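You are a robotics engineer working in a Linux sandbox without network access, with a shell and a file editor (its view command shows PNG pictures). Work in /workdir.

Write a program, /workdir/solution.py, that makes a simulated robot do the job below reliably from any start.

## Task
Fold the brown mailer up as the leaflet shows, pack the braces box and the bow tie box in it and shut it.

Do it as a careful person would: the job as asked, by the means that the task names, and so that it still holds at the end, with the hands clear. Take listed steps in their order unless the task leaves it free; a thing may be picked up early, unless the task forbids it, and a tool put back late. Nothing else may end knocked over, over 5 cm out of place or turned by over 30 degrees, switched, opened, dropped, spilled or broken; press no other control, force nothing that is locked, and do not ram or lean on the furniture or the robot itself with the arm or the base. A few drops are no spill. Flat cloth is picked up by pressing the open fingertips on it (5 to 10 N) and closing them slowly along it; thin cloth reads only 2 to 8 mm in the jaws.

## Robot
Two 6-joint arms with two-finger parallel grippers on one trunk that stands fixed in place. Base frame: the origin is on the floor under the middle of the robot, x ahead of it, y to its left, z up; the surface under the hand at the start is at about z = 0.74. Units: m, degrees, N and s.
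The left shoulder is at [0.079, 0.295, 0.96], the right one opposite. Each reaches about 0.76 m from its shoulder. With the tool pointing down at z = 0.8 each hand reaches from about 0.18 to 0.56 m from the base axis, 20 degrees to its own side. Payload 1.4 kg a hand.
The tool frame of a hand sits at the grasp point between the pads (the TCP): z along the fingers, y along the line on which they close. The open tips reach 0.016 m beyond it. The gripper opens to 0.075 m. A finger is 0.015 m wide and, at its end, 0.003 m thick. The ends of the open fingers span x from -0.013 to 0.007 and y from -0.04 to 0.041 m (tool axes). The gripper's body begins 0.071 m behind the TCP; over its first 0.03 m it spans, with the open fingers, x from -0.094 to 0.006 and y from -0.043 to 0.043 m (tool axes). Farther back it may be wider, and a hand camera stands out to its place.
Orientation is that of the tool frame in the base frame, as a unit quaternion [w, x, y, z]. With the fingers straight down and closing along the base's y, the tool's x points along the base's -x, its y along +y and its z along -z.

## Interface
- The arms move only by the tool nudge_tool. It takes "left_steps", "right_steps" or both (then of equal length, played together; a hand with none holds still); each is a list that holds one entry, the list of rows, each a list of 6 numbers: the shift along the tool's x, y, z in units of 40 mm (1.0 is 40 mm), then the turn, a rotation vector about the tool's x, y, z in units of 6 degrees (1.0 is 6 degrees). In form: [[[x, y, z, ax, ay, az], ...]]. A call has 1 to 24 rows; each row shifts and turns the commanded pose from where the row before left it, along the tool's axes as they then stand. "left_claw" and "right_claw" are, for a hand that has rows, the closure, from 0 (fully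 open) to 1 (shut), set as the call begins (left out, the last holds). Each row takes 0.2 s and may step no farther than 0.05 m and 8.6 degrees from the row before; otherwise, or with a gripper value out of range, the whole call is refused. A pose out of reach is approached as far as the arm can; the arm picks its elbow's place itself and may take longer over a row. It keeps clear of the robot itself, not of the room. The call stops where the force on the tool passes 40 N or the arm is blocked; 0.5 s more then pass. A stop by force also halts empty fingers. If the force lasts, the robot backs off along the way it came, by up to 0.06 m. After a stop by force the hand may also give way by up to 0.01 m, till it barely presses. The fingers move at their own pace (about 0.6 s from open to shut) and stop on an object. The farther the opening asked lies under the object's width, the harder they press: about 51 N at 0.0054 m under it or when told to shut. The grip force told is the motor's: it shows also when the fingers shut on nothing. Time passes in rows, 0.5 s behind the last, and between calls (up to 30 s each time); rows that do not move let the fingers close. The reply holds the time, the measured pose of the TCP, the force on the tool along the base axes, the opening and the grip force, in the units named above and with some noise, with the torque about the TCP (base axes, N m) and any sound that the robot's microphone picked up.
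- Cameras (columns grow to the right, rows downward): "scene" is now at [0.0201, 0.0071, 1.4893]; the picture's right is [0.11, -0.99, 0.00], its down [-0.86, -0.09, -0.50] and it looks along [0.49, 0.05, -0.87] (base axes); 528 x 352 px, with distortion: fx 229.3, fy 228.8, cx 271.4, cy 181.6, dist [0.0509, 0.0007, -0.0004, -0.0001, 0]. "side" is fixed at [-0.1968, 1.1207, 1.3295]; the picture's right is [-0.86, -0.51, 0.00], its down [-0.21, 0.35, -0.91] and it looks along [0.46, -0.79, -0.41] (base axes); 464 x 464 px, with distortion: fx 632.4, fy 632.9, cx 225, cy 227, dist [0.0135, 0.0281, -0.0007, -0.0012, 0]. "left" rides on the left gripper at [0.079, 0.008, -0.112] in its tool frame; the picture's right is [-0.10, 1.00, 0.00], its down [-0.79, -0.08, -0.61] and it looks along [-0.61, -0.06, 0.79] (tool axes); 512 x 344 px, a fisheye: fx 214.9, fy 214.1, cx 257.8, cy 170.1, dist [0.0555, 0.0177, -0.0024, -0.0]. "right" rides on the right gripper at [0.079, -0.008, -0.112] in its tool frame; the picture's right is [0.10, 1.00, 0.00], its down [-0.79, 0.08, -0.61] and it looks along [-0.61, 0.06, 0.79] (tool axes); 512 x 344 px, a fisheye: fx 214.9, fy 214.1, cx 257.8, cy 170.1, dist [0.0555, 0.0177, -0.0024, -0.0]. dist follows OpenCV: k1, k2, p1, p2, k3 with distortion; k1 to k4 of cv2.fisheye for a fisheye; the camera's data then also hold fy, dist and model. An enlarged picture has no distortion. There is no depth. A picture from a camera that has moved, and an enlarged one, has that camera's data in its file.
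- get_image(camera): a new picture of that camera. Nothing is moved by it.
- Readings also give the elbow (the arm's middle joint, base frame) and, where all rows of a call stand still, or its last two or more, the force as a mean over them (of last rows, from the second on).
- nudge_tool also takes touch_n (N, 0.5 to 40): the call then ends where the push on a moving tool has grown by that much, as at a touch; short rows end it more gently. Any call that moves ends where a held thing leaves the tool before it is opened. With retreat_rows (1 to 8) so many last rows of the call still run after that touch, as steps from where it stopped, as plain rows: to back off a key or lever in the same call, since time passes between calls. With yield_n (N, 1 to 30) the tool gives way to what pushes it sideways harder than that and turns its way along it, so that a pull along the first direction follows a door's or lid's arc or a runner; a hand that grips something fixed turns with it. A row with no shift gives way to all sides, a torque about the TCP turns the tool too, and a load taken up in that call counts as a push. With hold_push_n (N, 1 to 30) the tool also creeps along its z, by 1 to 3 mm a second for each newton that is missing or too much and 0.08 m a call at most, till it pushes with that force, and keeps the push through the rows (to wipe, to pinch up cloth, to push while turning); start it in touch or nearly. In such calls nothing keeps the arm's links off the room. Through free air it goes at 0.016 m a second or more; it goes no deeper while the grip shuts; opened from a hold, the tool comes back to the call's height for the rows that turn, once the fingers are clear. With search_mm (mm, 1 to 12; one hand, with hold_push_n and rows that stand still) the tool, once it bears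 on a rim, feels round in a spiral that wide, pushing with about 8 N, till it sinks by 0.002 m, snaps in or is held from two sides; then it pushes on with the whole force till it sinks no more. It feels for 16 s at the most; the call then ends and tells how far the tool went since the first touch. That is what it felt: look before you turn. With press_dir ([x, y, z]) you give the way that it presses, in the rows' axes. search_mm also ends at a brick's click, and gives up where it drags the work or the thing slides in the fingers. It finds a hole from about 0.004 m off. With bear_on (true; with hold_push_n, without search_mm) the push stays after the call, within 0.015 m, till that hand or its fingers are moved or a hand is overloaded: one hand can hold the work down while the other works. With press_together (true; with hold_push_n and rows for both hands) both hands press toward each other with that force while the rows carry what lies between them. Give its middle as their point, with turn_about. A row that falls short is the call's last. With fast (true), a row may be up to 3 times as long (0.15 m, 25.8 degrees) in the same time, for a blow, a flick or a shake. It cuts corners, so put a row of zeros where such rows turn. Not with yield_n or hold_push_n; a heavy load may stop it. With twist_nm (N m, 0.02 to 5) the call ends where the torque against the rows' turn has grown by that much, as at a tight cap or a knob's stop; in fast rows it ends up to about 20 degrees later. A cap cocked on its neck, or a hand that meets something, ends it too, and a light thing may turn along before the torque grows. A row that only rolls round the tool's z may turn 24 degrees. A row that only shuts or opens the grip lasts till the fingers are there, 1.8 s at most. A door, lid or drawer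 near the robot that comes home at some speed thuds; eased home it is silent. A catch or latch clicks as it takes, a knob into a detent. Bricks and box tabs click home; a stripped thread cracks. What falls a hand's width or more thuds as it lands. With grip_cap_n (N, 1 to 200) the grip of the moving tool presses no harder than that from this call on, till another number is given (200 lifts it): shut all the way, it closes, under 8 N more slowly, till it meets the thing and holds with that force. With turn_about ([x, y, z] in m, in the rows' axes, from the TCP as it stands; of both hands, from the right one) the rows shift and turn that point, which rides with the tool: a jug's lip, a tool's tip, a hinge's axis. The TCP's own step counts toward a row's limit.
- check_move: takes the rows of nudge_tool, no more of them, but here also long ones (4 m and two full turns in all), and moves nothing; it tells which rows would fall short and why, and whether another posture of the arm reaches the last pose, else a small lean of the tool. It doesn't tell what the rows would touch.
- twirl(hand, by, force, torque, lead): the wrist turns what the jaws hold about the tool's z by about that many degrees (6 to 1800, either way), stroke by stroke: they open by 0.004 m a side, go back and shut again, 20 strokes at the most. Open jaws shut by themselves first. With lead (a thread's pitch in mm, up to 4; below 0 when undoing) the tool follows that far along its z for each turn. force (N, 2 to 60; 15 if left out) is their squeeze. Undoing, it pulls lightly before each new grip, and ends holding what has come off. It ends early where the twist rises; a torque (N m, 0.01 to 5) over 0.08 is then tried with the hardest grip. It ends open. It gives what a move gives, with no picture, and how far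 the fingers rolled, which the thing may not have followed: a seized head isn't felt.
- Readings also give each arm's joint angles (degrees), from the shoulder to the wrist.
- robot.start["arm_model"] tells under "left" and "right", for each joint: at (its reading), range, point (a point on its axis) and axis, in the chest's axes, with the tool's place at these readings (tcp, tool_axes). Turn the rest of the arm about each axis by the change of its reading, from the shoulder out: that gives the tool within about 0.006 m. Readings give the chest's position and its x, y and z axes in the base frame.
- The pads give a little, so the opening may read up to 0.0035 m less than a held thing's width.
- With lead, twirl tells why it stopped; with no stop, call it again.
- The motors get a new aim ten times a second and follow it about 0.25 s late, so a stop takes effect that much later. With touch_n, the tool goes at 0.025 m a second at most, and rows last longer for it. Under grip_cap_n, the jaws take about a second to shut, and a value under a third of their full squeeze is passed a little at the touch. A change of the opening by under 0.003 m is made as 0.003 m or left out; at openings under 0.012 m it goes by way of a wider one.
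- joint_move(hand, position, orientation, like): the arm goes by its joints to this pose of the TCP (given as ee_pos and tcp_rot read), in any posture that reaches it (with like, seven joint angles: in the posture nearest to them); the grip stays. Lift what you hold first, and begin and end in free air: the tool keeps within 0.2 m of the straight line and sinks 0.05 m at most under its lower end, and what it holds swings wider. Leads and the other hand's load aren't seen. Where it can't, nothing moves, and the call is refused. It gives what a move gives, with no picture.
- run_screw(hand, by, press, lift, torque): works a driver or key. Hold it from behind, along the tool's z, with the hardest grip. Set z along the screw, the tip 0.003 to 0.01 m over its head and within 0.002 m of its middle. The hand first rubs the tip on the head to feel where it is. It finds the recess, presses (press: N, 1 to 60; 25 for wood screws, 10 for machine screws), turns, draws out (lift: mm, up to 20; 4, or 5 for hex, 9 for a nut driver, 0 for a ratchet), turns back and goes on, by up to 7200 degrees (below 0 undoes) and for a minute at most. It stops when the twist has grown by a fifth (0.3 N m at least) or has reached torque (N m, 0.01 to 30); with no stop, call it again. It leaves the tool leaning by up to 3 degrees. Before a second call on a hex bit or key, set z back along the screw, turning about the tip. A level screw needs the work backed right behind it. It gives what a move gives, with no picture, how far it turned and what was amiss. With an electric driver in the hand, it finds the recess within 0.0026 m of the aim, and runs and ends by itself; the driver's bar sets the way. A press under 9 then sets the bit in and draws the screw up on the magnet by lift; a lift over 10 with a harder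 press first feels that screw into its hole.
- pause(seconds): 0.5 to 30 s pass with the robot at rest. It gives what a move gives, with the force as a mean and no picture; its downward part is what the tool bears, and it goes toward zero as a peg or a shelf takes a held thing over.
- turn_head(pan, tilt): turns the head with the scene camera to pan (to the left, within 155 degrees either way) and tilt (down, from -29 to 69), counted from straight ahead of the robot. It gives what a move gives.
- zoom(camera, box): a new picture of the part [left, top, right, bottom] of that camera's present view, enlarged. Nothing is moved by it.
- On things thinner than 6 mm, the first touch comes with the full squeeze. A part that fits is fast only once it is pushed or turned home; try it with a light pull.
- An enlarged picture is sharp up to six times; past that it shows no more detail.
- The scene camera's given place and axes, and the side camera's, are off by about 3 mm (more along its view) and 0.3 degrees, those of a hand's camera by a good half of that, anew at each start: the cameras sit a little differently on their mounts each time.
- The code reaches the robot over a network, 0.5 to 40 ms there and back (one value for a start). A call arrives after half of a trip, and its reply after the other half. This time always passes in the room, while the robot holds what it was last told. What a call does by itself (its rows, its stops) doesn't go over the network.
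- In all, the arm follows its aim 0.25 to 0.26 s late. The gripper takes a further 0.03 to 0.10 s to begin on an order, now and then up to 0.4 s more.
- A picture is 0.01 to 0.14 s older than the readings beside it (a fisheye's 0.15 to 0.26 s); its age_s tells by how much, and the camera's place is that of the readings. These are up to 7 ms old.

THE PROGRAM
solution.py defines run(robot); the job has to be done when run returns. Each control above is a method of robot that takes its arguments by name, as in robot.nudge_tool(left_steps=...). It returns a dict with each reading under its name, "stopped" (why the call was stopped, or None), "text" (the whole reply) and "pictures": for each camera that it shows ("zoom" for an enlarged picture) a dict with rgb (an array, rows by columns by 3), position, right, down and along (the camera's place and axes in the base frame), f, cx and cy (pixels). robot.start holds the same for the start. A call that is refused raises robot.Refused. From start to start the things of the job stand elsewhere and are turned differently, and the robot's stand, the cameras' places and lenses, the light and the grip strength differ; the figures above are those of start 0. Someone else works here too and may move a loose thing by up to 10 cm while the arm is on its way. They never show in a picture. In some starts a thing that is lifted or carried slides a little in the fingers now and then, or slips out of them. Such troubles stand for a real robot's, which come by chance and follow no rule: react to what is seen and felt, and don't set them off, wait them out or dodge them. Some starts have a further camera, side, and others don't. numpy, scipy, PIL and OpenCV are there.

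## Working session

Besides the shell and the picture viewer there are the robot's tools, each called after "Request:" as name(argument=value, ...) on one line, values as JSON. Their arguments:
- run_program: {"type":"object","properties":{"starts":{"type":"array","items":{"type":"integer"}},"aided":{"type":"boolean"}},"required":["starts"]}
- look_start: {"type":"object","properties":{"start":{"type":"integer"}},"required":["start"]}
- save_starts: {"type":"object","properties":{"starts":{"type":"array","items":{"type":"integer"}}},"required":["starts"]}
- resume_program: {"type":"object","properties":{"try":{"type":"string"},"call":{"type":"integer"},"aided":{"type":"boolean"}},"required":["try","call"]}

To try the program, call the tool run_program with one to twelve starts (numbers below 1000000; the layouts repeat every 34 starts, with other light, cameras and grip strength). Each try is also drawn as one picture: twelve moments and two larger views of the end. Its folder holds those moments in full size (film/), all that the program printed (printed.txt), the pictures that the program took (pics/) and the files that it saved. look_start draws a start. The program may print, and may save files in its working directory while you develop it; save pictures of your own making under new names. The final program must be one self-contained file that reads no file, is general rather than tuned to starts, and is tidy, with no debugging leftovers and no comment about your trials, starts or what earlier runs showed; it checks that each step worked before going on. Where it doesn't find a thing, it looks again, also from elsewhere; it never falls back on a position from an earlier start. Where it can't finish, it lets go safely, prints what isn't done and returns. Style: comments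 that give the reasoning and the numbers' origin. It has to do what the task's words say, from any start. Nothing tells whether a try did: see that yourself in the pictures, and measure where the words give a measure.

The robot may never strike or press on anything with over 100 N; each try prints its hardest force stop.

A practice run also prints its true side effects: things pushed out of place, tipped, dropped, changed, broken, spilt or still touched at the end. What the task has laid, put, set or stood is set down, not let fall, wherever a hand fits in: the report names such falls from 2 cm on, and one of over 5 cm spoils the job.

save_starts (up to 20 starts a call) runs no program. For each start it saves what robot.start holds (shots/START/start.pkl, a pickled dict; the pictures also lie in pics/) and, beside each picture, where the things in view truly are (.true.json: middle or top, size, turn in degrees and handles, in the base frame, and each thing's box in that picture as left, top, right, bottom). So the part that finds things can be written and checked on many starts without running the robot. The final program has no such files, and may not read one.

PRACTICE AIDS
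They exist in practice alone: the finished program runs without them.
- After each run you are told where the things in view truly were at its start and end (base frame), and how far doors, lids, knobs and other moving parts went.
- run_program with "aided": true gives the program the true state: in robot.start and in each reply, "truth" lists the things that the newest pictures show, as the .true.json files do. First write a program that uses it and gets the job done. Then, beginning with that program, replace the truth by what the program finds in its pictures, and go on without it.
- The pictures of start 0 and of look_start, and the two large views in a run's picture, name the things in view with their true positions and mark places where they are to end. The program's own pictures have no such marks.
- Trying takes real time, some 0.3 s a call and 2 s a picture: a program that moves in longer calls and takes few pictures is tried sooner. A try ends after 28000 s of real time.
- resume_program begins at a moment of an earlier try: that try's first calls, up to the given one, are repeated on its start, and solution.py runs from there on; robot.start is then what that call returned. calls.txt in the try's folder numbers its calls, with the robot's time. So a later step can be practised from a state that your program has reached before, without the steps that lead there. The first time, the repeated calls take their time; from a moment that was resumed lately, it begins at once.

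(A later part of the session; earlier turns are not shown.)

```bash
cd /workdir && ls && wc -l src/*.py dev/*.py && cat solution.py && cat dev/harness.py
```

```text
dev
geo.py
pics
runs
shots
solution.py
src
start0
v
   185 src/arm.py
   339 src/fold.py
    85 src/geom.py
   334 src/job.py
    72 src/mailer.py
    60 src/pack.py
   217 src/see.py
    30 dev/a.py
    21 dev/b.py
   159 dev/base.py
    45 dev/body.py
    26 dev/c.py
    27 dev/c1.py
    36 dev/c2.py
    12 dev/c3.py
    35 dev/c4.py
    22 dev/c5.py
    14 dev/d.py
    82 dev/dbg.py
    64 dev/dry.py
    12 dev/drypatch.py
    17 dev/e.py
    39 dev/ev.py
    11 dev/f.py
    22 dev/g.py
    10 dev/g2.py
    21 dev/g3.py
    12 dev/h.py
    57 dev/harness.py
    17 dev/i.py
    18 dev/k1.py
    14 dev/mont.py
    15 dev/ov.py
     7 dev/ov2.py
    10 dev/ov3.py
    17 dev/ov4.py
    28 dev/t1.py
    10 dev/t2.py
     9 dev/t3.py
    13 dev/top.py
    66 dev/vis.py
  2290 total
import sys; sys.path.insert(0,'/workdir/dev')
from harness import *
def run(robot): drive(robot,['close_lid'],('075_start33','pack_bowtiebox_21'))
import sys,os,pickle,re,builtins; sys.path[:0]=['/workdir/src','/workdir/dev']
import dbg
from dbg import log,Spy,start_no
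from pack import *
def drive(robot,steps,resume=None):
    """steps: names of Job methods or functions of the job; resume=(try,checkpoint)"""
    r=Spy(robot); builtins.log=log; builtins.R=r
    if resume:
        n,j=pickle.load(open(f'/workdir/runs/{resume[0]}/ck_{resume[1]}.pkl','rb')); r.n=n; j.hands.robot=r; j.__class__=Packer
        if 'dry' in os.getcwd(): robot.load(j)
    else: j=Packer(r)
    builtins.J=j
    if 'dry' in os.getcwd():
        import drypatch; drypatch.patch(Job)
    for st in steps:
        f,a=(st[0],st[1:]) if isinstance(st,tuple) else (st,())
        name='_'.join([f if isinstance(f,str) else f.__name__,*map(str,a)]).replace(' ','')
        try: getattr(j,f)(*a) if isinstance(f,str) else f(j,*a)
        except Stopped as e:
            import traceback; log('STOPPED',name,e,[f'{x.name}:{x.lineno}' for x in traceback.extract_tb(e.__traceback__)][1:-1]); 
            if 'dry' in os.getcwd(): print('STOPPED',name,e,[f'{x.name}:{x.lineno}' for x in traceback.extract_tb(e.__traceback__)][1:-1])
            return
        for ss,_ in getattr(j,'series',[]):
            for s_ in ss: s_.cam=None
        j.hands.robot=None; w=j.wide; j.wide=slim(w); pickle.dump((r.n,j),open(f'ck_{name}.pkl','wb')); j.hands.robot=r; j.wide=w
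        log('==',name,'call',r.n,'t',round(r.last.get('time',0)))
def A(*ks): return ' '.join(f"{k}={R.a(k):.1f}" for k in ks if any(dbg.AB.get(n)==k for n in R.T))
def handsnap(hand,name,P,rad):
    if 'dry' in os.getcwd(): return
    s=J.hand_view(hand); c=s.cam; P=J.box*vec(*P); u,v=c.project(P)[0]; r=rad*c.f[0]/np.linalg.norm(P-c.pose.p); H,W=c.rgb.shape[:2]
    p=R.zoom(camera=hand,box=[float(max(0,u-1.5*r)),float(max(0,v-r)),float(min(W,u+1.5*r)),float(min(H,v+r))])['pictures']['zoom']; cv2.imwrite(name+'.png',p['rgb'][:,:,::-1])
def T(*ks):
    t=R.T.get('brown mailer')
    return (f"[{t['centre'][0]*1000:.0f},{t['centre'][1]*1000:.0f},{t['centre'][2]*1000-741:.0f} y{t['yaw']:.0f} t{t['tilt']}] " if t else '')+' '.join(f"{k}={R.a(k):.0f}" for k in ks if any(dbg.AB.get(n)==k for n in R.T))
def snap(name,cam='side',P=(0,0,50),rad=170):
    if 'dry' not in os.getcwd(): R.snap(cam,None if cam in HANDS else J.box*vec(*P),rad,name)
builtins.T=T; builtins.A=A; builtins.snap=snap
def cheat(j,off=(7.5,-3)):
    if 'dry' in os.getcwd(): return
    R.get_image(camera='scene'); t=R.T['brown mailer']; j.box=on_table(t['centre'][0]*1000+off[0],t['centre'][1]*1000+off[1],t['yaw'])
builtins.handsnap=handsnap

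def slim(c):
    import copy; c=copy.copy(c); c.green_red=c.blue_red=c.table=c.looks_like=None; return c
def to(j,x,formed=0):
    goal=on_table(x,0,-90)
    for _ in range(3):
        if j.lies_at(goal): return
        (j.carry_box if formed else j.carry_blank)(goal)
def side(j,h): j.raise_side(h); j.roll_side(h); j.lock_side(h)
def recal(j): j.calibrate()
ALL=['survey','calibrate',('park','braces box'),('park','bow tie box'),'place_blank',recal,'start_walls','fold_back',(to,440),'fold_front',('fold_ears','front'),(to,372),('fold_ears','back'),
     (side,'right'),(to,373,2),(side,'left'),(to,378,1),('fold_wing','right'),('fold_wing','left'),(to,379,1),'fold_tuck',('pack','braces box',3),('pack','bow tie box',21),'close_lid']
ALL.remove((to,373,2))
def after(name):
    names=['_'.join([f if isinstance(f,str) else f.__name__,*map(str,a)]).replace(' ','') for f,*a in [s if isinstance(s,tuple) else (s,) for s in ALL]]
    return ALL[names.index(name)+1:]
```

```bash
cd /workdir && cat src/geom.py src/mailer.py src/arm.py
```

```text
import re
import numpy as np
import cv2
from scipy.ndimage import map_coordinates
from scipy.optimize import least_squares, minimize
from scipy.spatial.transform import Rotation

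# Lengths are in mm and angles in degrees, except in the robot's own calls.
TABLE = 740.0
HANDS = ("left", "right")
UP = np.array([0.0, 0.0, 1.0])


def vec(*v):
    return np.array(v, float)


def unit(v):
    v = np.asarray(v, float)
    return v / np.linalg.norm(v)


def cos(a):
    return np.cos(np.radians(a))


def sin(a):
    return np.sin(np.radians(a))


def rot(v):
    """Rotation matrix of a rotation vector in degrees."""
    return cv2.Rodrigues(np.radians(np.asarray(v, float)))[0]


def rotvec(R):
    return np.degrees(cv2.Rodrigues(np.ascontiguousarray(R))[0].ravel())


def square_up(M):
    U, _, V = np.linalg.svd(M)
    return U @ V


def axes(z, x):
    """The frame with this z whose x is nearest to the x given."""
    z = unit(z)
    x = unit(np.asarray(x, float) - z * np.dot(x, z))
    return np.c_[x, np.cross(z, x), z]


def wrap(a):
    return (a + 180) % 360 - 180


class Pose:
    def __init__(self, p=(0, 0, 0), R=np.eye(3)):
        self.p, self.R = np.array(p, float), np.array(R, float)

    def __mul__(self, other):
        if isinstance(other, Pose):
            return Pose(self.p + self.R @ other.p, self.R @ other.R)
        return self.p + np.asarray(other, float) @ self.R.T

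    def inv(self):
        return Pose(-self.R.T @ self.p, self.R.T)

    def shifted(self, d):
        return Pose(self.p + d, self.R)

    def towards(self, other, t):
        return Pose(self.p + t * (other.p - self.p), self.R @ rot(t * rotvec(self.R.T @ other.R)))

    @property
    def yaw(self):
        return np.degrees(np.arctan2(self.R[1, 0], self.R[0, 0]))


def on_table(x, y, yaw):
    return Pose((x, y, TABLE), rot((0, 0, yaw)))


def turn_about(point, v):
    R = rot(v)
    return Pose(point - R @ np.asarray(point, float), R)
from geom import *
# ---
# The mailer as measured in pictures of the flat blank. Its frame: the origin lies under the middle of
# the floor, y runs toward the lid, x to the right. For each panel: the panel it hangs on, the way it
# runs from its crease, the crease's distance from the origin, and the outline. Only the right half is
# listed: a panel that spans the middle gives half its outline, the others have a mirrored twin.
CARD = 3.0
LAYOUT = {
    "floor": (None, None, 0, [(93.3, -56.5), (93.3, 56.5)]),
    "front": ("floor", (0, -1), 56.5, [(89.8, -116.8), (89.8, -56.5)]),
    "back": ("floor", (0, 1), 56.5, [(89.8, 56.5), (89.8, 117.5)]),
    "lid": ("back", (0, 1), 117.5, [(82, 117.5), (82, 227.2)]),
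    "tuck": ("lid", (0, 1), 227.2, [(77, 227.2), (77, 258), (74, 269), (66, 277), (55, 280)]),
    "front ear": ("front", (1, 0), 89.8, [(89.8, -114.8), (116, -113), (141, -98.5), (141, -62.5), (137.5, -58.8), (89.8, -58.8)]),
    "back ear": ("back", (1, 0), 89.8, [(89.8, 58.8), (137.5, 58.8), (141, 62.5), (141, 98.5), (116, 113), (89.8, 114.8)]),
    "wing": ("lid", (1, 0), 82, [(82, 119.5), (95, 122), (110, 132), (122, 146), (133, 165), (133, 201), (82, 219)]),
    "outer wall": ("floor", (1, 0), 93.3, [(93.3, -57.7), (154.3, -57.7), (154.3, 57.7), (93.3, 57.7)]),
    "wall top": ("outer wall", (1, 0), 154.3, [(154.3, -54), (161.1, -54), (161.1, 54), (154.3, 54)]),
    "inner wall": ("wall top", (1, 0), 161.1, [(161.1, -54), (218, -50.5), (218, 50.5), (161.1, 54)]),
}


def build_panels():
    """name -> (parent, a point on the crease, the crease's axis, the outline anticlockwise)."""
    panels = {}
    for name, (parent, way, distance, outline) in LAYOUT.items():
        way, right = vec(*way or (0, 1), 0), np.array(outline, float)
        left = right[::-1] * (-1, 1)
        if way[0] == 0:
            halves = [(name, parent, way, np.vstack([right, left]))]
        else:
            halves = [(f"{hand} {name}", parent if parent in panels else f"{hand} {parent}", w, o)
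                      for hand, w, o in (("right", way, right), ("left", -way, left))]
        for key, above, w, o in halves:
            panels[key] = (above, w * distance + UP * CARD / 2, np.cross(w, UP), o)
    return panels


PANELS = build_panels()


def panel_poses(folds):
    """Each panel's displacement from its flat place, for these crease angles (0 where left out)."""
    poses = {None: Pose()}
    for name, (parent, point, axis, _) in PANELS.items():
        poses[name] = poses[parent] * turn_about(point, axis * folds[name]) if folds.get(name) else poses[parent]
    return poses


def slab(outline, thickness):
    """Points round the lower and upper rim of a convex plate, close enough to follow a fisheye's bending."""
    outline = np.asarray(outline, float)
    rim = np.vstack([np.linspace(a, b, int(np.linalg.norm(b - a) / 40) + 1, endpoint=False)
                     for a, b in zip(outline, np.roll(outline, -1, 0))])
    return np.vstack([np.c_[rim, np.full(len(rim), z)] for z in (0, thickness)])


PLATES = {name: slab(panel[3], CARD) for name, panel in PANELS.items()}


def mailer_shape(folds):
    poses = panel_poses(folds)
    return [poses[name] * plate for name, plate in PLATES.items()]


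# The two things to pack: length, width and height.
GOODS = {"braces box": (120, 52, 18), "bow tie box": (110, 55, 18)}


def goods_shape(name):
    length, width, height = GOODS[name]
    return [slab(np.array([(1, 1), (-1, 1), (-1, -1), (1, -1)]) * (length / 2, width / 2), height)]
from geom import *
# ---
TIP = vec(1.5, 0, 16)  # the middle of the finger ends, in the tool's frame
JOINTS = [0, 1, 3, 4, 5, 6]  # the third of the seven entries is a dummy
STIFFNESS = vec(300, 350, 300, 14, 14, 9)  # N m per rad, from force readings against lag
# Error model of an arm, as (mean, spread): joint zeros, camera mount (shift, turn),
# shoulder mount (shift, turn) and the give of four joints per N m of their own weight.
ERROR_MEAN = np.r_[np.zeros(6), 0, 0, 1, 0, -0.1, 0, 0, 0, -2.5, 0, -1.05, 0, 0.03, 0.12, 0.53, 0.85]
ERROR_SPREAD = np.r_[1, 1, 1, 2.5, 2.5, 2.5, 2, 2, 2, .15, .15, .15, 6, 4, 2, .2, .3, .2, .03, .06, .12, .2]


class Arm:
    def __init__(self, name, start):
        model, chest = start["arm_model"][name], 1000 * vec(*start["chest position"])
        self.name, self.side = name, 1 if name == "left" else -1
        self.zero = np.array(model["at"])[JOINTS]
        self.low, self.high = np.array(model["range"])[JOINTS].T
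        self.points = 1000 * np.array(model["point"])[JOINTS] + chest
        self.axes = np.array([unit(model["axis"][j]) for j in JOINTS])
        self.tool = Pose(1000 * np.array(model["tcp"]) + chest, square_up(np.array(model["tool_axes"]).T))
        self.error = ERROR_MEAN.copy()

    def chain(self, q):
        R, t, A, P = np.eye(3), np.zeros(3), np.zeros((6, 3)), np.zeros((6, 3))
        for j, turn in enumerate(self.axes * (q - self.zero)[:, None]):
            A[j], P[j] = R @ self.axes[j], R @ self.points[j] + t
            R = R @ rot(turn)
            t = P[j] - R @ self.points[j]
        return Pose(t, R) * self.tool, A, P

    def solve(self, pose, q, rounds=40):
        """Joint angles for a pose, and by how much it is missed (mm; 1 degree counts as 2.6)."""
        for _ in range(rounds):
            now, A, P = self.chain(q)
            e = np.r_[pose.p - now.p, 150 * np.radians(rotvec(pose.R @ now.R.T))]
            if e @ e < 1e-3:
                break
            J = np.vstack([np.cross(A, now.p - P).T, 150 * A.T])
            dq = np.degrees(np.linalg.solve(J.T @ J + 10 * np.eye(6), J.T @ e))
            q = np.clip(q + dq * min(1, 25 / np.abs(dq).max()), self.low - 10, self.high + 10)
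        return q, np.linalg.norm(e)

    def weight_torque(self, q):
        tool, A, P = self.chain(q)
        centres = np.vstack([(P[1:5] + P[2:6]) / 2, tool * (-35, 0, -100)])
        masses = vec(1.4, 1.0, 0.45, 0.4, 0.75)
        return vec(*[A[j] @ np.cross(masses[j - 1:] @ (centres[j - 1:] - P[j]), -9.81e-3 * UP) for j in range(1, 5)])

    def bend(self, torque, error):
        return error[:6] + np.r_[0, error[18:] * torque, 0]

    def mount(self, error):
        return turn_about(self.points[0], error[15:18]).shifted(error[12:15])

    def true_pose(self, q, error=None, torque=None):
        error = self.error if error is None else error
        torque = self.weight_torque(q) if torque is None else torque
        return self.mount(error) * self.chain(q + self.bend(torque, error))[0]

    def joints_for(self, pose, q):
        """The readings at which the tool truly is at this pose, and the miss."""
        q, miss = self.solve(self.mount(self.error).inv() * pose, q)
        return q - self.bend(self.weight_torque(q), self.error), miss

    def margin(self, q):
        return min((q - self.low).min(), (self.high - q).min())

    def first_guess(self, pose):
        d = pose.p - self.points[0]
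        return vec(np.degrees(np.arctan2(d[1], d[0])) * self.axes[0, 2], 35, 85, 60, 90, 0)

    def ease(self, pose):
        """How far, in degrees or mm, the arm stays from its limits and from the robot's shoulder plate."""
        q, miss = self.joints_for(pose, self.first_guess(pose))
        # The camera and the wrist, with their radii; the plate ends at x = 160 and lies between z = 834 and 900.
        x, _, z = (pose * [(84, 0, -118), (-44, 0, -165), (-44, 0, -240)]).T
        plate = np.hypot(np.maximum(x - 160, 0), np.maximum(abs(z - 867) - 33, 0)) - (25, 50, 50)
        # Below 32 degrees of bend the elbow is too near straight to follow a path.
        return min(self.margin(q), q[2] - 32, plate.min()) - 100 * (miss > 1)

    def give(self, q, force):
        """Joint lead with which the finger ends push with this force."""
        tool, A, P = self.chain(q)
        return np.degrees(np.cross(A, tool * TIP - P) @ force / 1000 / STIFFNESS)

    def read(self, reply):
        w, x, y, z = reply[self.name + "_tcp_rot"]
        reading = Pose(1000 * vec(*reply[self.name + "_ee_pos"]), Rotation.from_quat([x, y, z, w]).as_matrix())
        self.reading = reading
        self.q = self.solve(reading, np.array(reply[self.name + "_joint angles"])[JOINTS])[0]
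        self.force = vec(*reply[self.name + "_ft_force"])
        self.gap = 1000 * reply[self.name + "_finger_gap"]

    @property
    def pose(self):
        return self.true_pose(self.q)


class Stopped(Exception):
    pass


class Hands:
    """Moves the arms along paths given in true poses."""
    clicks = 0

    def __init__(self, robot):
        self.robot = robot
        self.arms = {h: Arm(h, robot.start) for h in HANDS}
        for arm in self.arms.values():
            arm.read(robot.start)
            self.forget_aim(arm)

    def forget_aim(self, arm):
        arm.command, arm.aim, arm.aim_q, arm.push = arm.reading, arm.pose, arm.q, np.zeros(3)

    def call(self, name, **arguments):
        reply = getattr(self.robot, name)(**arguments)
        self.clicks += len(re.findall(r"\bclick\b", "".join(re.findall("heard:.*", reply["text"]))))
        if "left_ee_pos" in reply:
            for arm in self.arms.values():
                arm.read(reply)
        return reply

    def jump(self, hand, pose):
        arm = self.arms[hand]
        q, _ = arm.joints_for(pose, arm.first_guess(pose))
        command = arm.chain(q)[0]
        x, y, z, w = Rotation.from_matrix(command.R).as_quat()
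        reply = self.call("joint_move", hand=hand, position=(command.p / 1000).tolist(), orientation=[w, x, y, z],
                          like=np.insert(q, 2, 0).tolist())
        arm.command, arm.aim, arm.aim_q, arm.push = command, pose, q, np.zeros(3)
        return reply

    def rows(self, paths, step, turn):
        """For each hand the steps through its waypoints, as (command, pose, joint angles, push, waypoint's number)."""
        rows = {h: [] for h in paths}
        last = {h: (self.arms[h].aim, self.arms[h].push) for h in paths}
        q = {h: self.arms[h].aim_q for h in paths}
        for i, goals in enumerate(zip(*paths.values())):
            goal = dict(zip(paths, goals))
            n = max(max(np.linalg.norm(goal[h][0].p - last[h][0].p) / step,
                        np.linalg.norm(rotvec(last[h][0].R.T @ goal[h][0].R)) / turn,
                        np.linalg.norm(goal[h][1] - last[h][1]) / 3, 1) for h in paths)
            n = int(np.ceil(n - 1e-6))
            for h in paths:
                arm, shift = self.arms[h], Pose(TIP)
                for t in np.arange(1, n + 1) / n:
                    pose = (last[h][0] * shift).towards(goal[h][0] * shift, t) * shift.inv()
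                    push = (1 - t) * last[h][1] + t * np.asarray(goal[h][1], float)
                    q[h], miss = arm.joints_for(pose, q[h])
                    if miss > 1 or arm.margin(q[h]) < -1:
                        raise Stopped(f"the {h} hand cannot reach there {q[h].round()} {miss:.1f}")
                    rows[h].append((arm.chain(q[h] + arm.give(q[h], push))[0], pose, q[h], push, i))
            last = goal
        return rows

    def move(self, paths, step=25, turn=7, gaps={}, carrying=False, restarts=4, **options):
        """paths: for each hand a list of poses or of (pose, force); the hands pass their n-th entries together."""
        paths = {h: [w if isinstance(w, tuple) else (w, np.zeros(3)) for w in (p if isinstance(p, list) else [p])]
                 for h, p in paths.items()}
        rows = self.rows(paths, step, turn)
        numbers = [row[-1] for row in next(iter(rows.values()))]
        for first in range(0, len(numbers), 24):
            arguments = dict(options)
            for h in paths:
                arm, steps = self.arms[h], []
                for command, arm.aim, arm.aim_q, arm.push, _ in rows[h][first:first + 24]:
                    d = arm.command.inv() * command
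                    steps.append(np.r_[d.p / 40, rotvec(d.R) / 6].tolist())
                    arm.command = command
                arguments[h + "_steps"] = [steps]
                if h in gaps:
                    arguments[h + "_claw"] = float(np.clip(1 - gaps[h] / 75, 0, 1))
            reply = self.call("nudge_tool", **arguments)
            if reply["stopped"]:
                for h in paths:
                    self.forget_aim(self.arms[h])
                # Card that springs off the fingers counts as a lost load and halts the call; unless carrying, go on.
                row = re.search(r"row (\d+).*held thing left", reply["stopped"])
                if row and restarts and not carrying:
                    done = numbers[min(first + int(row[1]), len(numbers)) - 1]
                    return self.move({h: p[done:] for h, p in paths.items()}, step, turn, gaps, False, restarts - 1, **options)
                break
        return reply
```

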